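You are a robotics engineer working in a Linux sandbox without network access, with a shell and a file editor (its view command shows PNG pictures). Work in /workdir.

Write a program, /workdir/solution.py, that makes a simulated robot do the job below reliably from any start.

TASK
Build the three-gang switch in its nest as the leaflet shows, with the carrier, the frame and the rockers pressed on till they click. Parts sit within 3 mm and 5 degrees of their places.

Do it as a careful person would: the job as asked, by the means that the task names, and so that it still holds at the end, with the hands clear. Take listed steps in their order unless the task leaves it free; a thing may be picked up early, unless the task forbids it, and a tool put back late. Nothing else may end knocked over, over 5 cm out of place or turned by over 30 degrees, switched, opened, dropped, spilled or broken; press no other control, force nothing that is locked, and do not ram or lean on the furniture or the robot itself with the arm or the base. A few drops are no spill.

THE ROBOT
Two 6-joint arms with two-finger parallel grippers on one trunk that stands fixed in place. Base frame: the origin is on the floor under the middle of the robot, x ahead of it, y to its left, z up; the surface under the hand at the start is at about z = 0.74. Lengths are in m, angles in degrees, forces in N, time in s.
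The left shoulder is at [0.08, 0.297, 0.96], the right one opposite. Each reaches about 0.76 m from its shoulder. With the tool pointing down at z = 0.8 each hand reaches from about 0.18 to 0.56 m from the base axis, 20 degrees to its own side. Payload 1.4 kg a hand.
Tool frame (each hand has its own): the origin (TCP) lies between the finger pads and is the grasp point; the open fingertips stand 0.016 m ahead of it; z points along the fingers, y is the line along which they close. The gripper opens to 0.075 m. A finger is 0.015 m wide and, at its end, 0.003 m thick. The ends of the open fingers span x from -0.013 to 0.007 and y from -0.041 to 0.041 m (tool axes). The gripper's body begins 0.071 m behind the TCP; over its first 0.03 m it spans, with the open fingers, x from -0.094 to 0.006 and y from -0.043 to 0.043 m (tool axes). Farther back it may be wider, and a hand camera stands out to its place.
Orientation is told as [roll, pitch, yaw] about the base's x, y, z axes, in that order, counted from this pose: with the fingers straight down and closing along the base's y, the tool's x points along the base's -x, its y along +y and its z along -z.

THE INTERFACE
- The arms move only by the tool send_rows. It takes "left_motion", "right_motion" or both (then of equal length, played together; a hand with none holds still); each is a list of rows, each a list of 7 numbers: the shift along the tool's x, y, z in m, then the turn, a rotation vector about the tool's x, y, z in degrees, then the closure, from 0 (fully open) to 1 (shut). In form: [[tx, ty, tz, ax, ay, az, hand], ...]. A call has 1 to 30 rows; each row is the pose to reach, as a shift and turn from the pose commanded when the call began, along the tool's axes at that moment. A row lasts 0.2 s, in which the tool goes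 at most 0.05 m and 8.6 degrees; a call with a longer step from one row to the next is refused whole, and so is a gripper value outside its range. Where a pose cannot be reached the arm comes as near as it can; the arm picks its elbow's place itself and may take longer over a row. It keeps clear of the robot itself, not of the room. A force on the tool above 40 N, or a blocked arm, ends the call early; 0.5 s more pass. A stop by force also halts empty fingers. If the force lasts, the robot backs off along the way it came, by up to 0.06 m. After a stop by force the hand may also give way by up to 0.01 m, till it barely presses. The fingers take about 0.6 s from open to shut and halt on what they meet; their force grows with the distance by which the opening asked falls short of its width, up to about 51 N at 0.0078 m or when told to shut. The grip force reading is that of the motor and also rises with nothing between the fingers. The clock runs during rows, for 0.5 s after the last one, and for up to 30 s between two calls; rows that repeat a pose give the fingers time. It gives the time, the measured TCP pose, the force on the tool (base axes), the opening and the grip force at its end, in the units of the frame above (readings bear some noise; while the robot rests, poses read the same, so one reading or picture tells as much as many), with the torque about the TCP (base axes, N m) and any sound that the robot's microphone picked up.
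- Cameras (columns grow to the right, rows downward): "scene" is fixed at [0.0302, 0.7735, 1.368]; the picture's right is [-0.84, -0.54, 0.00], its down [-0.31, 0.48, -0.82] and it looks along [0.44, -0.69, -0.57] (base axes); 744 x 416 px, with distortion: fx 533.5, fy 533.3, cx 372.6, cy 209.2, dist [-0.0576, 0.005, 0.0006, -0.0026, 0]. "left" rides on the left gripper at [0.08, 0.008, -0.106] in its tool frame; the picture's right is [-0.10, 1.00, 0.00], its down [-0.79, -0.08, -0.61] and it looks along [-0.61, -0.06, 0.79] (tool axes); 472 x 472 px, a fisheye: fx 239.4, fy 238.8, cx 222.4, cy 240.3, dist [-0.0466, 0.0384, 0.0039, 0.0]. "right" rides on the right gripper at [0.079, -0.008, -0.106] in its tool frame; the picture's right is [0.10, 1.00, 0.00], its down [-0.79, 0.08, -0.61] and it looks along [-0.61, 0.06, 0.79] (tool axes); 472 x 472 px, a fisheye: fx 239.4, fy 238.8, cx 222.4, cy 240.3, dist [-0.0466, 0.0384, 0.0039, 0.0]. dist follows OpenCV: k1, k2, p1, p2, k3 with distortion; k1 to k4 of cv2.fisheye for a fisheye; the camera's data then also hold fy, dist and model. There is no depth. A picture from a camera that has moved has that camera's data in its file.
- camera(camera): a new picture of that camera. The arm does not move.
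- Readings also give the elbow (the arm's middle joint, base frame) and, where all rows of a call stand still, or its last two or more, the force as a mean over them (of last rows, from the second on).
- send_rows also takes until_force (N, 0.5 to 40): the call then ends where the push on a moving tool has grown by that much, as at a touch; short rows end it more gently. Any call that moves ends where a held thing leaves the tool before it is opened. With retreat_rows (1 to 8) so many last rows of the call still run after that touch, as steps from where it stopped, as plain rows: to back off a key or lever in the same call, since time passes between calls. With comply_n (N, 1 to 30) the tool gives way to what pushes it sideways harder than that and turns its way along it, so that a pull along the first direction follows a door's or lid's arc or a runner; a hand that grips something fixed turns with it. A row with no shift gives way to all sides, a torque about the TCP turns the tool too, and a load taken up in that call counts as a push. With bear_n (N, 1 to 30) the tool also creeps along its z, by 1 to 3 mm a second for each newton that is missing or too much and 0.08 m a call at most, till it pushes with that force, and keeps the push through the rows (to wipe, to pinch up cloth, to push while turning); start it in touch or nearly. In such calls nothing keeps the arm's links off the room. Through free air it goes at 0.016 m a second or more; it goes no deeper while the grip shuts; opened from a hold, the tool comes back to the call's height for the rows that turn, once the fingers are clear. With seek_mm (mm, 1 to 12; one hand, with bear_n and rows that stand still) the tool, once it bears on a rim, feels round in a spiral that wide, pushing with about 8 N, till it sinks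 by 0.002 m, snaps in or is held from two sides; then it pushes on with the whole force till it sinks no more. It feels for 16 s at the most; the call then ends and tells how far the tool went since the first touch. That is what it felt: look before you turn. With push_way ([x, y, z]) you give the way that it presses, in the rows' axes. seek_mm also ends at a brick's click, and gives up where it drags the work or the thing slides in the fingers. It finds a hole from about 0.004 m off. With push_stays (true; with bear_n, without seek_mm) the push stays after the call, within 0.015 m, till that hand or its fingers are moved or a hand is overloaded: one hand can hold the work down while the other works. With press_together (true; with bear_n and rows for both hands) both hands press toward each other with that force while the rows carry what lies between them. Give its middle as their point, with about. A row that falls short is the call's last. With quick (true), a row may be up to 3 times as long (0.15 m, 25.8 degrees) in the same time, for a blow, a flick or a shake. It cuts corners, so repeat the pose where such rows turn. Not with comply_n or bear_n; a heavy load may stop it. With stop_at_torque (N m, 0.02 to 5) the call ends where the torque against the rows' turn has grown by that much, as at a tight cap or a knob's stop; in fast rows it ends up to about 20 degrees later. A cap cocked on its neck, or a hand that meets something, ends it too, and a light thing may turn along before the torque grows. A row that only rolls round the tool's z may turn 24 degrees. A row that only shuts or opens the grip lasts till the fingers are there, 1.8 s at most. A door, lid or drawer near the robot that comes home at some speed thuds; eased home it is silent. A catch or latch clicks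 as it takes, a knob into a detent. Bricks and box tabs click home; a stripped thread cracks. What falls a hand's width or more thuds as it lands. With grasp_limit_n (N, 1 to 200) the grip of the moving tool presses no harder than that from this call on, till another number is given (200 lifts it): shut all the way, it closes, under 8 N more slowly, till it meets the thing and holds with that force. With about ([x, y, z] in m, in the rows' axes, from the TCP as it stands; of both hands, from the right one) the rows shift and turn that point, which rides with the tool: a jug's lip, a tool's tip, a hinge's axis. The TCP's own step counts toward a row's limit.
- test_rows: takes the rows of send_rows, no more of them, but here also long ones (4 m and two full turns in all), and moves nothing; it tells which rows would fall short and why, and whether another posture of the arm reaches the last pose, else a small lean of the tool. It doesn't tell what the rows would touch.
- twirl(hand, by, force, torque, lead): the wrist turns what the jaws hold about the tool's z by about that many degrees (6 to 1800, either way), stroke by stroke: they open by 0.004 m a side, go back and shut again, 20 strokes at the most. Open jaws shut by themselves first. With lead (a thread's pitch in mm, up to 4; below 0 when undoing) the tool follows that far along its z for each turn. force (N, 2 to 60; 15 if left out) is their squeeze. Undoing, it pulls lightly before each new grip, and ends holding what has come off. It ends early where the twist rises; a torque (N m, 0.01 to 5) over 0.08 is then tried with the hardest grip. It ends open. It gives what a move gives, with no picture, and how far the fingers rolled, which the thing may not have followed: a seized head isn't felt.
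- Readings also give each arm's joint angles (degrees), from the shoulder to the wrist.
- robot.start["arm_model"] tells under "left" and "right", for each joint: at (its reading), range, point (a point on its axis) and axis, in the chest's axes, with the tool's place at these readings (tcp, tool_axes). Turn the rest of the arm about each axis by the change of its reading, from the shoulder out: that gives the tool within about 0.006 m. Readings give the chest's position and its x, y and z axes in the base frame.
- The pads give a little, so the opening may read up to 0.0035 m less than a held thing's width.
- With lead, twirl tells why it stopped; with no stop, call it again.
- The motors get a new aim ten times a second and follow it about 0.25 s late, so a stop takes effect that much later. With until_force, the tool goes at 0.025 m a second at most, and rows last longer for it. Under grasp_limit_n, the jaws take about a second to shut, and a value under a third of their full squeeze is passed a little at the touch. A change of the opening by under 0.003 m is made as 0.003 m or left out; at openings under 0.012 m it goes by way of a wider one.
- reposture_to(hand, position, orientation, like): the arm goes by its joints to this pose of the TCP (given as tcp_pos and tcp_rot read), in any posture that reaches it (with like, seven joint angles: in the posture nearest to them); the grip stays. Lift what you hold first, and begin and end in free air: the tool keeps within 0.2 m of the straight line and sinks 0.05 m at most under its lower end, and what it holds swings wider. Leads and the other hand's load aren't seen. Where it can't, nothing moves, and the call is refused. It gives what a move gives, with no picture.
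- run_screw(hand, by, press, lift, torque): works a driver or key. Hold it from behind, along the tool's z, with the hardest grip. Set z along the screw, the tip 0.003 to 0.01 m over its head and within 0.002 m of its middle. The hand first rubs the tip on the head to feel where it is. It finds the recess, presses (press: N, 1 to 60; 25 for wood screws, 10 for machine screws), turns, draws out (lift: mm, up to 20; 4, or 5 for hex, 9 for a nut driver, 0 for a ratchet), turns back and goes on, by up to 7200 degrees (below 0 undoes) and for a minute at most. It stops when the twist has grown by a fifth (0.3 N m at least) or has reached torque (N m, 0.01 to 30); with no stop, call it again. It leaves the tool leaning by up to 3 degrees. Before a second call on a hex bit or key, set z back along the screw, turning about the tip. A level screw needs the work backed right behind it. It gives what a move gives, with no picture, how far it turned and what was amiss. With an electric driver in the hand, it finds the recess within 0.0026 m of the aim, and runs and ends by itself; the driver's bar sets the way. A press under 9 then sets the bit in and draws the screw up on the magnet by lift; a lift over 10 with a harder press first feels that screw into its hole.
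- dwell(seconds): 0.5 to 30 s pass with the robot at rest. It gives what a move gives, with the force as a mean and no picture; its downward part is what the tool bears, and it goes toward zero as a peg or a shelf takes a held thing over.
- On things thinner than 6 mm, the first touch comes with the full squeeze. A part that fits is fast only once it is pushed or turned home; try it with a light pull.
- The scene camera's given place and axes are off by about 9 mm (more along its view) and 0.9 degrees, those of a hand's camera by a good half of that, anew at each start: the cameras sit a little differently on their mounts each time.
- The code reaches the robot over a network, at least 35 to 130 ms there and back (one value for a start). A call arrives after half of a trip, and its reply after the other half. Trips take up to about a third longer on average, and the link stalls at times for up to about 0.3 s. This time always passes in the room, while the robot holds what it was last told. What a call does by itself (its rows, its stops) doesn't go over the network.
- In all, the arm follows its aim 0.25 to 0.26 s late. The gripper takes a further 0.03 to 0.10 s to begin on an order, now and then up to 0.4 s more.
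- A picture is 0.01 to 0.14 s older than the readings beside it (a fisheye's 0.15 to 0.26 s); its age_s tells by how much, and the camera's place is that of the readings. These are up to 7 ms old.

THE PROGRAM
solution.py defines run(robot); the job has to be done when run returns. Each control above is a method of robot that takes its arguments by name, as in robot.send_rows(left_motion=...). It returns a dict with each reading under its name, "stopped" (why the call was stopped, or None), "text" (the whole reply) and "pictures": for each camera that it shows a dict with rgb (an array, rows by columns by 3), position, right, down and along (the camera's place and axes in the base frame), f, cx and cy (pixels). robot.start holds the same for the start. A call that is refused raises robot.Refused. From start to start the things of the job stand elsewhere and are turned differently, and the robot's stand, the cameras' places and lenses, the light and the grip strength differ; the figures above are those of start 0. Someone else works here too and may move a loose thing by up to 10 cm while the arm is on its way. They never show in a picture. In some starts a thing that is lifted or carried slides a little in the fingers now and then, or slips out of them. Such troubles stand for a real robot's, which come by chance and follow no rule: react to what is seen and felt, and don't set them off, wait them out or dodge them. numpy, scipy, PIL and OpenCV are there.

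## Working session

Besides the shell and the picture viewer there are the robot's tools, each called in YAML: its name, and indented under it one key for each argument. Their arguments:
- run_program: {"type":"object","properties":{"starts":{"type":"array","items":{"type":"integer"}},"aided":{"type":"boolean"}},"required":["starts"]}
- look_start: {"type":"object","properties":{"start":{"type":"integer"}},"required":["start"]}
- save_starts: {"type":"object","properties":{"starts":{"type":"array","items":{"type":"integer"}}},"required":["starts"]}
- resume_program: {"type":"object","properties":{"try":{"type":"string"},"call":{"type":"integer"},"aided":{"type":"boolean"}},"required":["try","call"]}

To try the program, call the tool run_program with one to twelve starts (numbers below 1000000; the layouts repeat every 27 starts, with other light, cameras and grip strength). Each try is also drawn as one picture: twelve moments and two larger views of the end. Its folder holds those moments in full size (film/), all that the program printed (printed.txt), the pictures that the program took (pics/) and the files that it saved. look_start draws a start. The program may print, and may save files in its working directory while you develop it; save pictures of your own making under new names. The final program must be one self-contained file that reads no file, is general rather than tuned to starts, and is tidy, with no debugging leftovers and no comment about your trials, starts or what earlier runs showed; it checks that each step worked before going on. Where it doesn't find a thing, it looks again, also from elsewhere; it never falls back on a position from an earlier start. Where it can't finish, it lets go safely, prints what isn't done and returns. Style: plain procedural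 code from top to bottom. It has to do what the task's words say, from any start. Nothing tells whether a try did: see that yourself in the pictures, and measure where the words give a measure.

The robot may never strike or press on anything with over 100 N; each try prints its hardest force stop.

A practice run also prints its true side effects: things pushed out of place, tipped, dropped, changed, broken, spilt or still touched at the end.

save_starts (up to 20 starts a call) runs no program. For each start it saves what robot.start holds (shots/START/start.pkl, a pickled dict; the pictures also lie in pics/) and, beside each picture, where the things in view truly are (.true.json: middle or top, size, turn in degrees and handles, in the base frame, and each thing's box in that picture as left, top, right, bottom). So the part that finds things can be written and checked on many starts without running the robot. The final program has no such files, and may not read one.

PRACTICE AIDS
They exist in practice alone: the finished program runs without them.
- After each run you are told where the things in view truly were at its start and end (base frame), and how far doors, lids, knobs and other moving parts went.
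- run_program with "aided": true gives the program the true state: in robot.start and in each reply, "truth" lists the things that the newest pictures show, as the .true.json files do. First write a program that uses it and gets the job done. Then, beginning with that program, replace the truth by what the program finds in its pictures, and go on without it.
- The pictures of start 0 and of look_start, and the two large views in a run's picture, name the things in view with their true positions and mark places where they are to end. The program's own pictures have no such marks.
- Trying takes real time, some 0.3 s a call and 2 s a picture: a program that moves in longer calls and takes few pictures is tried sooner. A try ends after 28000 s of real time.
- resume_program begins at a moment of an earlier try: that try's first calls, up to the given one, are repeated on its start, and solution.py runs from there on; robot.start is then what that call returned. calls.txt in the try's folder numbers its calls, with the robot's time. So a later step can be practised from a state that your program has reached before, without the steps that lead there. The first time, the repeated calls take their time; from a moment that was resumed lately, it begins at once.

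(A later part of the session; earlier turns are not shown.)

```bash
cd /workdir; cat lib2.py
```

```text
from lib1 import *
from scipy.spatial import ConvexHull

# ---------------------------------------------------------------- the parts
# Each in its own frame: the origin under its middle, the axes as the nest's when it is built in.


def ring(low, high, length, depth, inner_length, inner_depth):
    return ([(0, s * (depth + inner_depth) / 4, low, high, length, (depth - inner_depth) / 2) for s in (-1, 1)]
            + [(s * (length + inner_length) / 4, 0, low, high, (length - inner_length) / 2, inner_depth) for s in (-1, 1)])


GANGS = (-PITCH, 0, PITCH)
FLIPS = (np.eye(4), turn("z", 180))
# Screw heads, rivets and wire holes, which tell how a part lies: the middle, the way it faces and the radius.
DOTS = {
    "bar": [((x, 0, 18.1), (0, 0, 1), 3.1) for x in GANGS] + [((x, s * 4.6, 6), (0, s, 0), 2.3) for x in GANGS for s in (-1, 1)],
    "contact": [((0, s * 8, 3.4), (0, 0, 1), 1.95) for s in (-1, 1)],
    "terminal": [((0, 0, 18.1), (0, 0, 1), 3.2)] + [((0, s * 5.1, 6), (0, s, 0), 2.3) for s in (-1, 1)],
}


def around(middle, way, radius, count=10):
    """Points on a circle that faces up or along y."""
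    angles = np.arange(count)[:, None] * 2 * np.pi / count
    return middle + radius * (np.cos(angles) * [1, 0, 0] + np.sin(angles) * np.cross(way, (1, 0, 0)))


def dot_edges(kind):
    rims = [around(middle, way, 1.05 * radius) for middle, way, radius in DOTS[kind]]
    return [(rim[k - 1], rim[k], 0) for rim in rims for k in range(len(rim))]


MODELS = {
    "bar": solid([([(x, 0, 1.6, 18, 12, 9) for x in GANGS] + [(0, 0, 1.6, 17.3, 60, 2.1)], 0.2)], dot_edges("bar")),
    "contact": solid([([(0, 0, 2, 3.3, 12, 20.6)] + [(s * 5.25, 0, 3.3, 18, 1.5, 13) for s in (-1, 1)], 0)],
                     dot_edges("contact"), 1),
    "terminal": solid([([(0, 0, 1.5, 18, 14, 10)], 0.4)], dot_edges("terminal"), 1),
    "lamp": solid([([(0, 0, 0, 12.5, 8, 14)], 0.3), ([(0, 0, 12.5, 17.8, 7.1, 12.8)], 1.6)], (), 1),
    "carrier": solid([(ring(13, 18, 109, 57, 80.5, 16.5) + [(s * 15, 0, 13, 18, 9.5, 16.5) for s in (-1, 1)]
                       + ring(0, 13, 109, 57, 104.6, 52.6), 0.5)], (), 2),
    "toggle": solid([([(0, 0, 17.4, 26, 24, 20)], 1.1), ([(0, 0, 12, 17.4, 19, 15)], 0.3), ([(0, 0, 0, 12, 4, 4)], 1.1)]),
    "frame": solid([(ring(4, 9, 118, 72, 91.5, 46), 1.2), (ring(0, 4, 113, 61, 109.5, 57.5), 0)], (), 2),
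    "rocker": solid([([(0, 0, 7, 12, 29.4, 44)], 1.2),
                     ([(0, s * 21, 0.2, 7, 29, 2) for s in (-1, 1)] + ring(0, 7, 28, 25, 24.4, 20.4), 0)],
                    rectangle(0, 0, 12.1, 12, 2.5), 1.5),
    "holder": solid([([(0, 0, 0, 22, 140, 44)], 0)], [edge for x in (-48, 0, 48) for edge in rectangle(x, 0, 22.1, 20.5, 16.5)], 3),
    "rest": solid([([(s * 52, 0, 0, 14, 12, 76) for s in (-1, 1)] + [(0, 0, 0, 4, 92, 20)], 0)], (), 3),
}
HULLS = {kind: spans([(0, 0, 0, *model.boxes.max((0, 1))[[2, 0, 1]] * [1, 2, 2] / MM)]) for kind, model in MODELS.items()}
HULLS.update({kind: MODELS[kind].boxes for kind in ("toggle", "frame", "rest")},
             contact=spans([(0, 0, 0, 3.3, 12, 20.6), (0, 0, 0, 18, 12, 13)]))
NEST_BOXES = spans([HOUSING_BOX, (0, 0, -24, -13, 150, 92), (0, 0, -14, -6.6, 125, 30), (0, 0, -14, -6.6, 90, 73)])
# Colours as stretches in (redness, blueness, lightness).
BRASS = [((0.06, -0.3, 0.5), (0.13, -0.65, 0.3)), ((0.13, -0.65, 0.3), (0.08, -1.35, -0.3)), ((0.05, -0.5, -0.2), (0, -1.1, -0.8))]
BROWN = [((0.2, -0.1, 0.1), (0.42, -0.3, -0.3)), ((0.42, -0.3, -0.3), (0.4, -0.5, -1.3))]
COLOURS = {
    "bar": BRASS, "terminal": BRASS, "holder": BROWN, "rest": BROWN,
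    "contact": [((0.25, -0.2, 0.4), (0.55, -0.45, 0)), ((0.55, -0.45, 0), (1.0, -0.8, -1.1)), ((0.3, -0.3, -0.2), (0.42, -0.55, -0.9))],
    "lamp": [((0.4, -0.7, 0.4), (0.58, -1.4, -0.1)), ((0.4, -0.85, -0.4), (0.6, -1.6, -0.6))],
    "carrier": [((0, -0.13, 1), (0, -0.16, 0.1))],
    "toggle": [((-0.04, 0.02, -0.15), (-0.04, 0.02, -1.4))],
    "frame": [((0.11, -0.42, 0.7), (0.13, -0.6, -0.1))],
    "rocker": [((-0.03, 0, 1.1), (-0.04, 0, 0.3))],
}


def corners(boxes):
    return np.stack([np.stack([boxes[:, a, 0], boxes[:, b, 1], boxes[:, c, 2]], -1)
                     for a, b, c in itertools.product((0, 1), repeat=3)], 1)


def size_of(kind):
    return MODELS[kind].boxes.max((0, 1)) * [2, 2, 1]


def middle_of(kind):
    return size_of(kind) * [0, 0, 0.5]


def centre_of(kind, T):
    return apply(T, middle_of(kind))


def likeness(kind, rgb):
    """How well each colour suits the part."""
    colours, best = np.stack(chroma(rgb), -1) / np.float32([0.08, 0.1, 0.3]), np.inf
    for a, b in np.float32(COLOURS[kind]) / np.float32([0.08, 0.1, 0.3]):
        share = np.clip((colours - a) @ (b - a) / ((b - a) @ (b - a)), 0, 1)
        best = np.minimum(best, ((colours - a - share[..., None] * (b - a)) ** 2).sum(-1))
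    return 1 / (1 + (best / 2.2) ** 2)


def above(values, limit, blur):
    return 0.5 + 0.5 * np.tanh((values - limit) / blur)


def not_mat(rgb):
    red, _, light = chroma(rgb)
    return above(red, 0.15 * np.clip(light, -0.35, 0.5) - 0.2, 0.04)


def brassy(rgb):
    red, blue, _ = chroma(rgb)
    return above(-blue, 0.42, 0.1) * above(red, -0.15, 0.05)


def covered_in(pic):
    if "covered" not in pic:
        pic["covered"] = hand_mask(pic)
    return pic["covered"]


def on_level(pic, pixels, level):
    way, eye = rays(pic, np.asarray(pixels, float)) @ pic["pose"][:3, :3].T, pic["pose"][:3, 3]
    return eye + way * ((level - eye[2]) / np.minimum(way[..., 2], -0.02))[..., None]


def patch_around(pic, at, half, count):
    """An undistorted cut-out that looks straight at a point, and its camera's pose."""
    eye = pic["pose"][:3, 3]
    z = (at - eye) / norm(at - eye)
    x = np.cross(pic["pose"][:3, 1], z)
    view = pose(np.column_stack([x / norm(x), np.cross(z, x) / norm(x), z]), eye)
    focal = count / 2 / half * norm(at - eye)
    u, v = np.meshgrid(*[(np.arange(count) - (count - 1) / 2) / focal] * 2)
    pixels = project(pic, apply(inv(pic["pose"]) @ view, np.dstack([u, v, np.ones_like(u)])))
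    rgb = cv2.remap(balanced(pic), pixels.astype(np.float32), None, cv2.INTER_LINEAR)
    return SimpleNamespace(view=view, focal=focal, count=count, rgb=rgb,
                           valid=in_view(pic, pixels) & ~lookup(covered_in(pic), pixels))


def shadow(patch, T, boxes):
    """The pixels of the cut-out that the boxes at the pose T cover."""
    points = apply(inv(patch.view) @ T, corners(boxes))
    pixels = points[..., :2] / np.maximum(points[..., 2:], 0.01) * patch.focal + (patch.count - 1) / 2
    mask = np.zeros((patch.count * 2,) * 2, np.uint8)
    for box in pixels:
        cv2.fillConvexPoly(mask, cv2.convexHull(np.rint(box * 16 + 4).astype(np.int32)), 255, cv2.LINE_8, 3)
    return cv2.resize(mask, None, fx=0.5, fy=0.5, interpolation=cv2.INTER_AREA).astype(np.float32) / 255


def overlaps(patch, kind, T, slide):
    """How well the part's shape covers its colour, for each shift by up to slide pixels."""
    if not hasattr(patch, "maps"):
        thing, light = not_mat(patch.rgb) * patch.valid, chroma(patch.rgb)[2]
        dark = above(np.median(np.append(light[patch.valid & (thing < 0.2)], -0.2)) - light, 0.6, 0.12) * patch.valid
        own = thing * likeness(kind, patch.rgb)
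        if kind == "toggle":
            own = np.maximum(np.maximum(own, dark), thing * brassy(patch.rgb))
        thing = np.maximum(thing, dark)
        patch.maps = [np.float32(m) for m in (0.6 * own + 0.4 * thing - (patch.valid - thing) + 0.6 * ~patch.valid, own)]
    inner = slice(slide, patch.count - slide)
    shape = shadow(patch, T, MODELS[kind].boxes)[inner, inner]
    rim = cv2.dilate(shape, np.ones((9, 9))) - shape
    return (cv2.matchTemplate(patch.maps[0], shape, cv2.TM_CCORR)
            - cv2.matchTemplate(patch.maps[1], rim, cv2.TM_CCORR)) / (shape.sum() + 1)


def slid_to_fit(patch, kind, T, slide):
    """How well the part's shape fits the cut-out at best when it is slid on the level, and that pose."""
    scores, centre, eye = overlaps(patch, kind, T, slide), centre_of(kind, T), patch.view[:3, 3]
    v, u = np.unravel_index(scores.argmax(), scores.shape)
    sight = apply(inv(patch.view), centre)
    way = patch.view[:3, :3] @ (sight / sight[2] * patch.focal + [u - slide, v - slide, 0])
    return float(scores.max()), shift(*eye + way * (centre[2] - eye[2]) / min(way[2], -1e-3) - centre) @ T


def shape_guesses(pic, kind, at, rest, off):
    """Poses near the point at which the part's shape fits the picture, the best first."""
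    radius, middle = norm(size_of(kind)) / 2, apply(rest, middle_of(kind))
    patch, slide = patch_around(pic, at, 1.15 * radius + off, 96), int(48 * off / (1.15 * radius + off))
    centre = on_level(pic, project(pic, apply(inv(pic["pose"]), at)), TABLE + middle[2])
    return sorted((slid_to_fit(patch, kind, shift(*centre) @ turn("z", yaw) @ shift(*-middle) @ rest, slide)
                   for yaw in np.arange(0, 180 if abs(rest[2, 2]) > 0.99 else 360, 6 if radius > 0.03 else 12)),
                  key=lambda guess: -guess[0])


LYING, PROPPED = (0.3, 0.3, 6, 4, 4, 0.3), (8, 8, 6, 4, 4, 6)


def fit_part(pics, kind, T, spread=LYING, reaches=(3, 2.5, 2, 1.5, 1, 1)):
    """Fit a part near the pose T; spread counts about and along the room's axes."""
    level = shift(*centre_of(kind, T))
    return fit_edges([(pic, pic["pose"], MODELS[kind], covered_in(pic)) for pic in pics], level, spread, reaches, inv(level) @ T)


def shape_score(pic, kind, T):
    patch = patch_around(pic, centre_of(kind, T), 0.575 * norm(size_of(kind)) + 0.008, 96)
    return float(overlaps(patch, kind, T, 0)[0, 0])


def colours_at(pic, T, points, boxes):
    """The colours of those points of a body at T that are in plain view."""
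    pixels = project(pic, apply(inv(pic["pose"]) @ T, points))
    seen = in_view(pic, pixels) & ~lookup(covered_in(pic), pixels) & ~hidden(points, (inv(T) @ pic["pose"])[:3, 3], boxes)
    return lookup(balanced(pic), pixels[seen])


def dots_score(pic, kind, T):
    """Above 0 if the part's dots show where they should, below if they do not."""
    scores = []
    for middle, way, radius in DOTS.get(kind, ()):
        sight = (inv(T) @ pic["pose"])[:3, 3] - np.array(middle) * MM
        dot, rim = (colours_at(pic, T, around(middle, way, share * radius) * MM, MODELS[kind].boxes) for share in (0.45, 1.35))
        if sight @ way > 0.3 * norm(sight) and min(len(dot), len(rim)) > 5:
            contrast = np.median(np.stack(chroma(dot), -1), 0) - np.median(np.stack(chroma(rim), -1), 0)
            scores.append(min(norm(contrast / [0.3, 0.3, 0.9]), 1) - 0.5)
    return np.mean(scores or 0)


def pin_score(pic, T):
    """Above 0 if a toggle's brass pin shows where it should, below if it does not."""
    patch, boxes = patch_around(pic, centre_of("toggle", T), 0.024, 64), MODELS["toggle"].boxes
    pin = shadow(patch, T, boxes[2:]) * (1 - shadow(patch, T, boxes[:2]) * ((inv(T) @ pic["pose"])[2, 3] > 0.012)) * patch.valid
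    brass = brassy(patch.rgb) * patch.valid * cv2.dilate(shadow(patch, T, boxes), np.ones((19, 19)))
    return (2 * (pin * brass).sum() + 8) / (pin.sum() + brass.sum() + 16) - 0.5


def refit(pic, kind, T, spread=LYING, height_doubt=0.0):
    """A part's pose in a picture, from one that is some millimetres off, and a score from 0 to 1 for the fit.

    height_doubt tells how far the camera's height may be off, in shares of the doubt about the part's place.
    """
    centre, radius = centre_of(kind, T), norm(size_of(kind)) / 2
    patch, slide = patch_around(pic, centre, 1.15 * radius + 0.008, 96), int(48 * 0.008 / (1.15 * radius + 0.008))
    T = slid_to_fit(patch, kind, T, slide)[1]
    sight, doubts = centre_of(kind, T) - pic["pose"][:3, 3], np.array([1, 1, height_doubt + 1e-6]) ** 2
    T = shift(*-sight * ((centre_of(kind, T) - centre) / doubts @ sight) / (sight / doubts @ sight)) @ T
    T, edges = fit_part([pic], kind, T, spread, (3, 2.5, 2, 1.5, 1, 1) if spread is LYING else (8, 8, 6, 6, 4, 4, 3, 3, 2, 1.5, 1, 1))
    return T, (shape_score(pic, kind, T) + edges) / 2 + 0.2 * (pin_score(pic, T) if kind == "toggle" else dots_score(pic, kind, T))


def locate(pics, kind, at, rest, off, spread=LYING):
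    """The part near a point, lying in the given way, with its score."""
    best, tried = SimpleNamespace(kind=kind, pose=shift(*at[:2], TABLE), score=0.0), []
    for guessed, T in shape_guesses(pics[0], kind, at, rest, off):
        if len(tried) == 4 or (tried and guessed < tried[0][0] - 0.15):
            break
        if all(min(angle(T @ flip, U) for flip in FLIPS) > 20 for _, U in tried):
            tried.append((guessed, T))
            T, score = refit(pics[0], kind, T, spread)
            score = np.mean([score] + [refit(pic, kind, T, spread)[1] for pic in pics[1:]])
            if score > best.score:
                best.pose, best.score = T, score
    return best


@functools.cache
def rests_of(kind):
    """The ways in which the part can lie on a level surface, the upright one first."""
    boxes = HULLS[kind]
    points, volumes = corners(boxes).reshape(-1, 3), np.prod(boxes[:, 1] - boxes[:, 0], axis=1)
    weight, hull, rests = volumes @ boxes.mean(1) / volumes.sum(), ConvexHull(points), [np.eye(4)]
    for plane in hull.equations:
        down = plane[:3] * (1 if plane[0] + plane[1] > 0 else [-1, -1, 1])
        foot = weight - plane[:3] * (plane[:3] @ weight + plane[3])
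        stable = (hull.equations[:, :3] @ foot + hull.equations[:, 3]).max() < 1e-6
        if stable and all(rest[2, :3] @ down > -0.98 for rest in rests):
            axis = np.cross(down, (0, 0, -1)) + [1e-9, 0, 0]
            T = twist(np.r_[axis / norm(axis) * np.arccos(np.clip(-down[2], -1, 1)), 0, 0, 0])
            if -plane[3] - plane[:3] @ weight < 0.015 or not rests:
                rests.append(shift(z=-apply(T, points)[:, 2].min()) @ T)
    return rests


def rest_of(part):
    """How the part lies, whichever way it is turned."""
    return max(rests_of(part.kind), key=lambda rest: max(rest[2, :3] @ (part.pose @ flip)[2, :3] for flip in FLIPS))


def recognise(pics, kind, at, off, upright, likely=None):
    """The part near a point. Unless it is known to stand upright, all ways of lying are tried, the likely one favoured."""
    rests = rests_of(kind)[:1] if upright else rests_of(kind)
    found = [locate(pics, kind, at, rest, off) for rest in rests]
    merits = [part.score + 0.04 * (rest is likely) for part, rest in zip(found, rests)]
    note("rests", r1(merits, 2)) if len(merits) > 1 and len(pics) > 1 else None
    if kind == "frame" and max(merits) < 0.85:
        found += [locate(pics, kind, at, shift(z=height), off, PROPPED) for height in (0, 0.01)]
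        merits += [part.score - 0.04 for part in found[-2:]]
    best = found[np.argmax(merits)]
    best.upright = upright
    return best


# ---------------------------------------------------------------- surveying the table

FIXTURES = ("holder", "rest")
COUNTS = dict(holder=1, carrier=1, frame=1, rest=1, rocker=3, bar=1, toggle=3, contact=3, terminal=3, lamp=1)


def view_worth(pic, places):
    """Near and steep views are the best."""
    way = places - pic["pose"][:3, 3]
    return way[..., 2] ** 4 / (way ** 2).sum(-1) ** 4


def best_views(pics, at, radius):
    ring = at + radius * np.array([(0, 0, 0), (1, 0, 0), (-1, 0, 0), (0, 1, 0), (0, -1, 0)])

    def worth(pic):
        pixels = project(pic, apply(inv(pic["pose"]), ring))
        return view_worth(pic, at) * np.mean(in_view(pic, pixels) & ~lookup(covered_in(pic), pixels)) ** 12

    return sorted(pics, key=worth, reverse=True)


def footprint(places, T, boxes, margin):
    mask = np.zeros(places.shape[:2], np.uint8)
    for box in apply(T, corners(boxes + [[-margin], [margin]])):
        cv2.fillConvexPoly(mask, cv2.convexHull(np.rint((box[:, :2] - places[0, 0, :2]) / 0.002).astype(np.int32)), 1)
    return mask > 0


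def spots_of(evidence, places, kind):
    """The places with most of a part's colour."""
    side = int(norm(size_of(kind)[:2]) / 0.002 * 0.8) | 1
    amount, spots = cv2.GaussianBlur(cv2.blur(evidence, (side, side)), (0, 0), side / 5), []
    while len(spots) < COUNTS[kind] + 4 and amount.max() > 0.04:
        v, u = np.unravel_index(amount.argmax(), amount.shape)
        spots.append(places[v, u])
        cv2.circle(amount, (int(u), int(v)), side, 0, -1)
    return spots


def room_on_mat(things, places):
    """For each place, how far it is from the mat's edge and from large things that stand on it."""
    green = cv2.morphologyEx(np.uint8(things < 0.3), cv2.MORPH_OPEN, np.ones((9, 9)))
    mat = np.zeros_like(green)
    cv2.fillConvexPoly(mat, cv2.convexHull(max(cv2.findContours(green, cv2.RETR_EXTERNAL, cv2.CHAIN_APPROX_SIMPLE)[0],
                                               key=cv2.contourArea)), 1)
    large = cv2.morphologyEx(np.uint8(things > 0.5), cv2.MORPH_OPEN, np.ones((39, 39))) > 0
    mat[large & ~footprint(places, S.nest, NEST_BOXES, 0.05) | (places[..., 0] > 0.82)] = 0
    return cv2.distanceTransform(np.pad(mat, 1), cv2.DIST_L2, 3)[1:-1, 1:-1] * 0.002


def survey(pics, untouched=False):
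    """Find all loose parts and the fixtures in pictures of the whole table."""
    total, weight = 0, 1e-9
    for pic in pics:
        rgb, valid, places = from_above(pic, TABLE + 0.012)
        worth = valid * view_worth(pic, places)
        total, weight = total + rgb * worth[..., None], weight + worth
    rgb = np.float32(total / weight[..., None])
    things = np.float32(not_mat(rgb))
    S.places, S.room = places, room_on_mat(things, places)
    things[(S.room < 0.007) | footprint(places, S.nest, NEST_BOXES, 0.003)] = 0
    found = []
    for kinds in (("holder", "carrier", "frame"), ("rest", "rocker", "bar"), ("toggle", "contact", "terminal", "lamp")):
        offers = []
        for kind in (kind for kind in kinds if missing(kind, found)):
            radius, evidence = norm(size_of(kind)[:2]) / 2, things * likeness(kind, rgb)
            for at in spots_of(evidence, places, kind):
                upright = kind in FIXTURES or untouched or any(
                    old.kind == kind and old.upright and norm((old.pose[:3, 3] - at)[:2]) < 0.008 + radius / 2 for old in S.loose)
                part = recognise(best_views(pics, at, radius)[:1], kind, at, 0.008 + radius / 4, upright)
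                mask = footprint(places, part.pose, HULLS[kind], 0)
                offers.append((part.score + 0.4 * evidence[mask].sum() / (mask.sum() + 1), part))
                note("offer", kind, r1(at[:2], 3), "%.2f %.2f" % (part.score, offers[-1][0]))
        for merit, part in sorted(offers, key=lambda offer: -offer[0]):
            taken = any(inside(apply(inv(other.pose), centre_of(part.kind, part.pose)), HULLS[other.kind], 0.008)
                        for other in found if other.kind not in ("frame", "rest") and part.kind != "rest")
            if missing(part.kind, found) and merit > 0.55 and not taken:
                things[footprint(places, part.pose, HULLS[part.kind], 0.003)] = 0
                found.append(part)
    S.loose = [part for part in found if part.kind not in FIXTURES]
    S.fixtures = [part for part in found if part.kind in FIXTURES]


def missing(kind, parts):
    return COUNTS[kind] - sum(part.kind == kind for part in parts) - sum(built == kind for built, _ in S.built)
```

```bash
cd /workdir; cat lib3.py
```

```text
from lib2 import *

# ---------------------------------------------------------------- where the parts go
# seats: in the nest's frame. depth: how far a part sinks once it meets its rim. lead: the outline that meets
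# the rim, and its height on the part. press: for a part that clicks, the fingers' opening to press it. All in mm.

FITS = {
    "bar": dict(seats=[(0, 17.95, -10)], depth=9.5, lead=(72, 9, 0.5)),
    "contact": dict(seats=[(x, 0.4, -10) for x in GANGS], depth=9.5, lead=(12, 20.4, 0.5)),
    "terminal": dict(seats=[(x, -17.35, -10) for x in GANGS], depth=9.5, lead=(14, 10, 0.5)),
    "lamp": dict(seats=[(44.45, 0.25, -10)], depth=9.5, lead=(8, 14, 0.5)),
    "carrier": dict(seats=[(0, 0, -4)], depth=4, lead=(104.6, 52.6, 0), press=35),
    "toggle": dict(seats=[(x, 0, -4) for x in GANGS], depth=5.8, lead=(19, 15, 12)),
    "frame": dict(seats=[(0, 0, 9)], depth=5, lead=(109.5, 57.5, 0), press=56),
    "rocker": dict(seats=[(x, 0, 14.6) for x in GANGS], depth=7.4, lead=(24.4, 20.4, 0), press=14),
}
# Where a part may be gripped: a box of it, and the axes along which the fingers may close on that.
HOLDS = {
    "bar": [((0, 0, 1.6, 18, 12, 9), "yz"), ((0, 0, 1.6, 18, 72, 9), "x")] + [((x, 0, 1.6, 18, 12, 9), "y") for x in (-30, 30)],
    "contact": [((0, 0, 2, 18, 12, 13), "xy")],
    "terminal": [((0, 0, 1.5, 18, 14, 10), "xy")],
    "lamp": [((0, 0, 0.5, 16.5, 8, 14), "xy")],
    "carrier": [((0, 0, 0, 18, 109, 57), "y")],
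    "toggle": [((0, 0, 17.4, 26, 24, 20), "xy")],
    "frame": [((0, 0, 4, 9, 118, 72), "y")] + [((0, y, 4, 9, 91, 13), "y") for y in (-29.5, 29.5)]
    + [((x, 0, 4, 9, 13.25, 46), "x") for x in (-52.4, 52.4)],
    "rocker": [((0, 0, 7, 12, 29.4, 44), "x"), ((0, 0, 0, 12, 29, 44), "y")],
}
UNFIT = {("contact", "y"): 4, ("bar", "x"): 2, ("bar", "z"): np.inf}
TIP = np.array([0, 0, 0.016])


def seat_of(kind, number):
    return shift(*np.array(FITS[kind]["seats"][number]) * MM)


# ---------------------------------------------------------------- room for the hand

@functools.cache
def hand_points():
    """Points all over the shut hand, how they move as it opens, and the room that each should keep."""
    z, share, outside, side = np.meshgrid(np.r_[16:-4:-2.5, -4:-63:-6], np.linspace(0, 1, 5), (0, 1), (-1, 1))
    back, thick = np.interp(-z, [-16, 6, 51], [-8, -26, -97]), np.interp(-z, [-16, 6, 45], [3, 6.5, 22])
    fingers = np.stack([7 + share * (back - 7), side * outside * (thick + share * (3 - thick)), z], -1).reshape(-1, 3)
    body = list(itertools.product((-97, -45, 7), (-43, 0, 43), (-60, -100)))
    points = np.vstack([fingers * MM, np.array(body) * MM, CAMERA_BOX])
    ways = np.zeros_like(points)
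    ways[:side.size, 1] = side.ravel() / 2
    return points, ways, np.clip(0.06 * (TIP[2] - points[:, 2]) - 0.5 * MM, 0, 2.5 * MM)


def clearance(poses, gaps, things):
    """For each tool pose, the least distance of the hand from the things, each a pose and its boxes."""
    points, ways, keep = hand_points()
    points = (points + ways * np.reshape(gaps, (-1, 1, 1))) @ poses[:, :3, :3].swapaxes(1, 2) + poses[:, None, :3, 3]
    distance = np.full(points.shape[:2], 0.02)
    low = np.nonzero(points[..., 2] < TABLE + 0.07)
    for T, boxes in things:
        local = apply(inv(T), points[low])
        near = ((local > boxes.min((0, 1)) - 0.01) & (local < boxes.max((0, 1)) + 0.01)).all(1)
        at, local = (low[0][near], low[1][near]), local[near, None]
        distance[at] = np.minimum(distance[at], np.maximum(boxes[:, 0] - local, local - boxes[:, 1]).max(2).min(1))
    return (distance - keep).min(1)


def headroom(poses, gaps):
    """For each tool pose, the height of the hand's lowest point above the table."""
    points = np.vstack([np.array([(7, 3, 16), (-8, 3, 16), (-99, 24, -49)]) * MM, CAMERA_BOX])
    points[:, 1] = np.abs(points[:, 1])
    up = poses[..., 2, :3] * [1, 0, 1] - np.abs(poses[..., 2, :3]) * [0, 1, 0]
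    return (up @ points.T).min(-1) + up[..., 1] * gaps / 2 + poses[..., 2, 3] - TABLE


def assembly(nest):
    return [(nest, NEST_BOXES)] + [(nest @ seat_of(kind, number), HULLS[kind]) for kind, number in S.built]


def without(parts, part):
    return [other for other in parts if other is not part]


def obstacles(part=None):
    return assembly(S.nest) + [(other.pose, HULLS[other.kind]) for other in without(S.loose + S.fixtures, part)]


def strain(hand, poses):
    """How awkward the tool poses are for the arm; endless where it does not reach."""
    q, spare = inverse(hand, poses)
    margin = np.degrees(np.minimum(q - JOINT_LOW, JOINT_HIGH - q)).min(-1)
    room = body_room(poses)
    cost = 4 * MM / np.maximum(spare, MM) + 3 / (np.abs(margin) + 2) + 4 * np.maximum(0, 1 - room / 0.018)
    return np.where((spare > 2 * MM) & (margin > 0) & (room > -5 * MM), cost, np.inf)


def tilt_of(poses):
    return np.degrees(np.arctan2(-poses[..., 2, 0], -poses[..., 2, 2]))


# ---------------------------------------------------------------- grips

@functools.cache
def grips_of(kind):
    """Tool poses in the part's frame, the widths that they grip, and how poor a hold each gives."""
    tools = np.array([aimed((0, 0, 0), 0, pitch) @ shift(*-TIP) for pitch in range(-177, 180, 3)])
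    found = []
    for box, axes in HOLDS[kind]:
        low, high = spans([box])[0]
        for axis, flip in itertools.product(axes, FLIPS):
            face = shift(*(low + high) / 2) @ {"x": turn("z", 90), "y": np.eye(4), "z": turn("x", 90)}[axis] @ flip
            long, wide, tall = np.abs(face[:3, :3].T @ (high - low))
            spots = np.mgrid[(MM - long) / 2:long / 2:MM, 0:1, (MM - tall) / 2:tall / 2:MM].reshape(3, -1).T
            along = np.linspace(-1, 1, 7 + 2 * int(long / 0.025)) * (long / 2 + 2 * MM)
            for u, v in itertools.product(along, np.arange(tall / 2 - 1.5 * MM, -tall / 2 - 4 * MM, -1.5 * MM)):
                x, _, behind = np.moveaxis((spots - (u, 0, v)) @ tools[:, :3, :3] * [1, 1, -1], -1, 0)
                touched = (behind > 0) & (behind < 0.025) & (x < 7 * MM) & (x > -7 * MM - 0.8 * behind)
                area = touched.sum(1) + 1e-9
                deep, middle = (touched * behind).sum(1) / area, apply(face, touched @ spots / area[:, None])
                cost = (45 / np.minimum(area, 110) + 2.5 * MM / np.clip(deep, MM, 4 * MM) + deep / 0.02
                        + norm(middle[:, :2], axis=1) / 0.03)
                good = (area > 22) & (deep > 1.5 * MM)
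                found.append((face @ shift(u, 0, v) @ tools[good], np.full(good.sum(), wide), cost[good],
                              np.full(good.sum(), UNFIT.get((kind, axis), 0))))
    poses, widths, costs, unfit = (np.concatenate(column) for column in zip(*found))
    return SimpleNamespace(poses=poses, widths=widths, costs=costs, unfit=unfit)


def tightness(room):
    return np.where(room > 0.5 * MM, (1.5 * MM / np.maximum(room, 0.5 * MM)) ** 2, np.inf)


def cheapest(costs, extra):
    """The least cost, with what extra adds to it for some indices, and its index."""
    order, best = np.argsort(costs), (np.inf, None)
    for first in range(0, min(np.isfinite(costs).sum(), 6000), 150):
        batch = order[first:first + 150]
        if costs[batch[0]] + 0.1 > best[0]:
            break
        totals = costs[batch] + extra(batch)
        best = min(best, (totals.min(), batch[totals.argmin()]), key=lambda found: found[0])
    return best


def opening(widths, skew=0):
    return np.minimum(widths + 0.011 + 0.03 * abs(np.sin(np.radians(skew))), OPEN)


def lying_costs(kind, T):
    """For each grip, how near the hand comes to the table with the part at T."""
    grips = grips_of(kind)
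    return tightness(headroom(T @ grips.poses, opening(grips.widths)))


def skewed(part, skew):
    """The part's pose once fingers that close askew have turned it."""
    centre = centre_of(part.kind, part.pose)
    return shift(*centre) @ turn("z", skew) @ shift(*-centre) @ part.pose


def taking(hand, part, skew=0):
    """The costs of all grips on a loose part: those quickly known, and a function for the rest."""
    grips, T = grips_of(part.kind), skewed(part, skew)
    tools, things = T @ grips.poses, obstacles(part) + [(part.pose, HULLS[part.kind])]

    def extra(some):
        gaps = opening(grips.widths[some], skew)
        room = np.minimum(clearance(tools[some], gaps, things), clearance(shift(z=0.012) @ tools[some], gaps, things))
        shut, low = (clearance(shift(z=z) @ tools[some], grips.widths[some] + 0.004, [(T, HULLS[part.kind])]) for z in (0, -5 * MM))
        return tightness(room) + np.where(shut > 0, np.maximum(0, -low / MM), np.inf)

    steep = np.maximum(0, np.abs(tilt_of(tools) - 10) - 25) / 25
    level = np.where(np.abs(tools[:, 2, 1]) < 0.5, 0, np.inf)
    failed = sum(1.5 * ((grips.poses[:, :3, :3] * plan_grip[:3, :3]).sum((1, 2)) > 2.93)
                 for plan_hand, kind, plan_grip in S.failed if (plan_hand, kind) == (hand, part.kind))
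    return grips.costs + lying_costs(part.kind, T) + strain(hand, tools) + steep + level + failed + abs(skew) / 10, extra


def seating(hand, kind, seat):
    """The same for putting the part on its seat."""
    grips = grips_of(kind)
    tools = seat @ shift(z=0.35 * FITS[kind]["depth"] * MM) @ grips.poses
    things = obstacles()
    costs = 2 * strain(hand, tools) + ((tilt_of(tools) - 12) / 17) ** 2 + tightness(headroom(tools, grips.widths))
    return costs + grips.unfit, lambda some: tightness(np.minimum(clearance(tools[some], grips.widths[some] - 0.002, things),
                                                                  clearance(tools[some], grips.widths[some] + 0.005, things)))


# ---------------------------------------------------------------- plans
# A plan takes a part with one hand and grip, and brings it to its seat or to a place on the mat.

NO_PLAN = SimpleNamespace(cost=np.inf)
SKEWS = (0, 12, -12, 24, -24, 36, -36)


def better(*plans):
    return min(plans, key=lambda plan: plan.cost)


def direct_plan(part, number):
    """The best way to put the part on its seat with one grip."""
    best = NO_PLAN
    for skew, hand in itertools.product(SKEWS, HANDS):
        if best.cost < 3 + abs(skew) / 10:
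            break
        first, first_extra = taking(hand, part, skew)
        for flip in FLIPS if first.min() < best.cost else ():
            seat = seat_of(part.kind, number) @ flip
            then, then_extra = seating(hand, part.kind, S.nest @ seat)
            cost, grip = cheapest(np.where(first + then < best.cost, first + then, np.inf),
                                  lambda some: first_extra(some) + then_extra(some))
            best = better(best, SimpleNamespace(cost=cost, part=part, hand=hand, grip=grip, skew=skew, seat=seat, place=None))
    return best


def last_grips(kind, number, rest):
    """For each hand, the best grip for the seat among those that the part allows when it lies like this."""
    found, grips = [], grips_of(kind)
    level = np.where(np.abs((rest @ grips.poses)[:, 2, 1]) < 0.5, 0, np.inf)
    for hand in HANDS:
        options = []
        for flip in FLIPS:
            costs, extra = seating(hand, kind, S.nest @ seat_of(kind, number) @ flip)
            options.append(cheapest(costs + grips.costs + level + lying_costs(kind, shift(z=TABLE) @ rest), extra))
        found.append((*min(options, key=lambda option: option[0]), hand))
    return [option for option in found if np.isfinite(option[0])]


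def free_places(part, rest):
    """Poses on free mat, and what each costs for its lack of room and its distance from the nest."""
    spots, room = S.places[::10, ::10].reshape(-1, 3) * [1, 1, 0] + [0, 0, TABLE], S.room[::10, ::10].ravel()
    for T, boxes in obstacles(part):
        local = apply(inv(T), spots + [0, 0, 0.01])[:, None]
        room = np.minimum(room, norm(np.maximum(0, np.maximum(boxes[:, 0] - local, local - boxes[:, 1])), axis=2).min(1))
    room = room - norm(size_of(part.kind)) / 2
    good = (room > 0.015) & (spots[:, 0] > 0.3) & (spots[:, 0] < 0.6) & (np.abs(spots[:, 1]) < 0.48)
    centred = shift(*-centre_of(part.kind, rest)[:2]) @ rest
    places = np.tile([turn("z", yaw) @ centred for yaw in range(0, 360, 15)], (good.sum(), 1, 1))
    places[:, :3, 3] += np.repeat(spots[good], 24, axis=0)
    return places, np.repeat(0.02 / np.minimum(room, 0.05)[good] + norm(spots - S.nest[:3, 3], axis=1)[good], 24)


def place_for(part, rest, users, away_from=None):
    """The cheapest free place at which all these hands and grips can be used: its cost and pose."""
    places, costs = free_places(part, rest)
    grips, things = grips_of(part.kind), obstacles(part)
    for hand, grip in users:
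        costs = costs + strain(hand, places @ grips.poses[grip]) + 0.004 / np.maximum(inverse(hand, places @ grips.poses[grip])[1], MM)
    if away_from is not None:
        costs[norm(places[:, :3, 3] - away_from, axis=1) < 0.22] = np.inf
    cost, index = cheapest(costs, lambda some: sum(
        tightness(clearance(places[some] @ grips.poses[grip], opening(grips.widths[grip]), things) / 4) for _, grip in users))
    return cost, None if index is None else places[index]


def staging_plan(part, number, away_from=None):
    """The best way to lay the part down so that a good grip for its seat becomes possible."""
    best, kind, now = NO_PLAN, part.kind, rest_of(part)
    choices = []
    for index, rest in enumerate(rests_of(kind)):
        if rest[2, 2] > now[2, 2] + 0.1 or rest is now:
            wobbly = 4 * (kind == "toggle" and index == 0) + 3 * (rest is not now)
            lasts = last_grips(kind, number, rest) or [(15 - 5 * rest[2, 2], None, None)] * (rest is not now)
            choices += [(cost + wobbly, rest @ flip, grip, hand) for cost, grip, hand in lasts for flip in FLIPS[:1 + (index > 0)]]
    for skew, hand in itertools.product(SKEWS, HANDS):
        first, first_extra = taking(hand, part, skew)
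        for last_cost, rest, last_grip, last_hand in choices:
            level = np.where(np.abs((rest @ grips_of(kind).poses)[:, 2, 1]) < 0.5, 0, np.inf)
            costs = first + level + lying_costs(kind, shift(z=TABLE) @ rest) / 2 + last_cost
            cost, grip = cheapest(np.where(costs + 1.3 < best.cost, costs, np.inf), first_extra)
            if cost + 1.3 < best.cost:
                users = [(hand, grip)] + [(last_hand, last_grip)] * (last_hand is not None)
                more, place = place_for(part, rest, users, away_from)
                best = better(best, SimpleNamespace(cost=cost + more, part=part, hand=hand, grip=grip, skew=skew, seat=None, place=place))
    return best


def plan_for(part, number):
    direct = direct_plan(part, number)
    return direct if direct.cost < 6 else better(direct, staging_plan(part, number))
```

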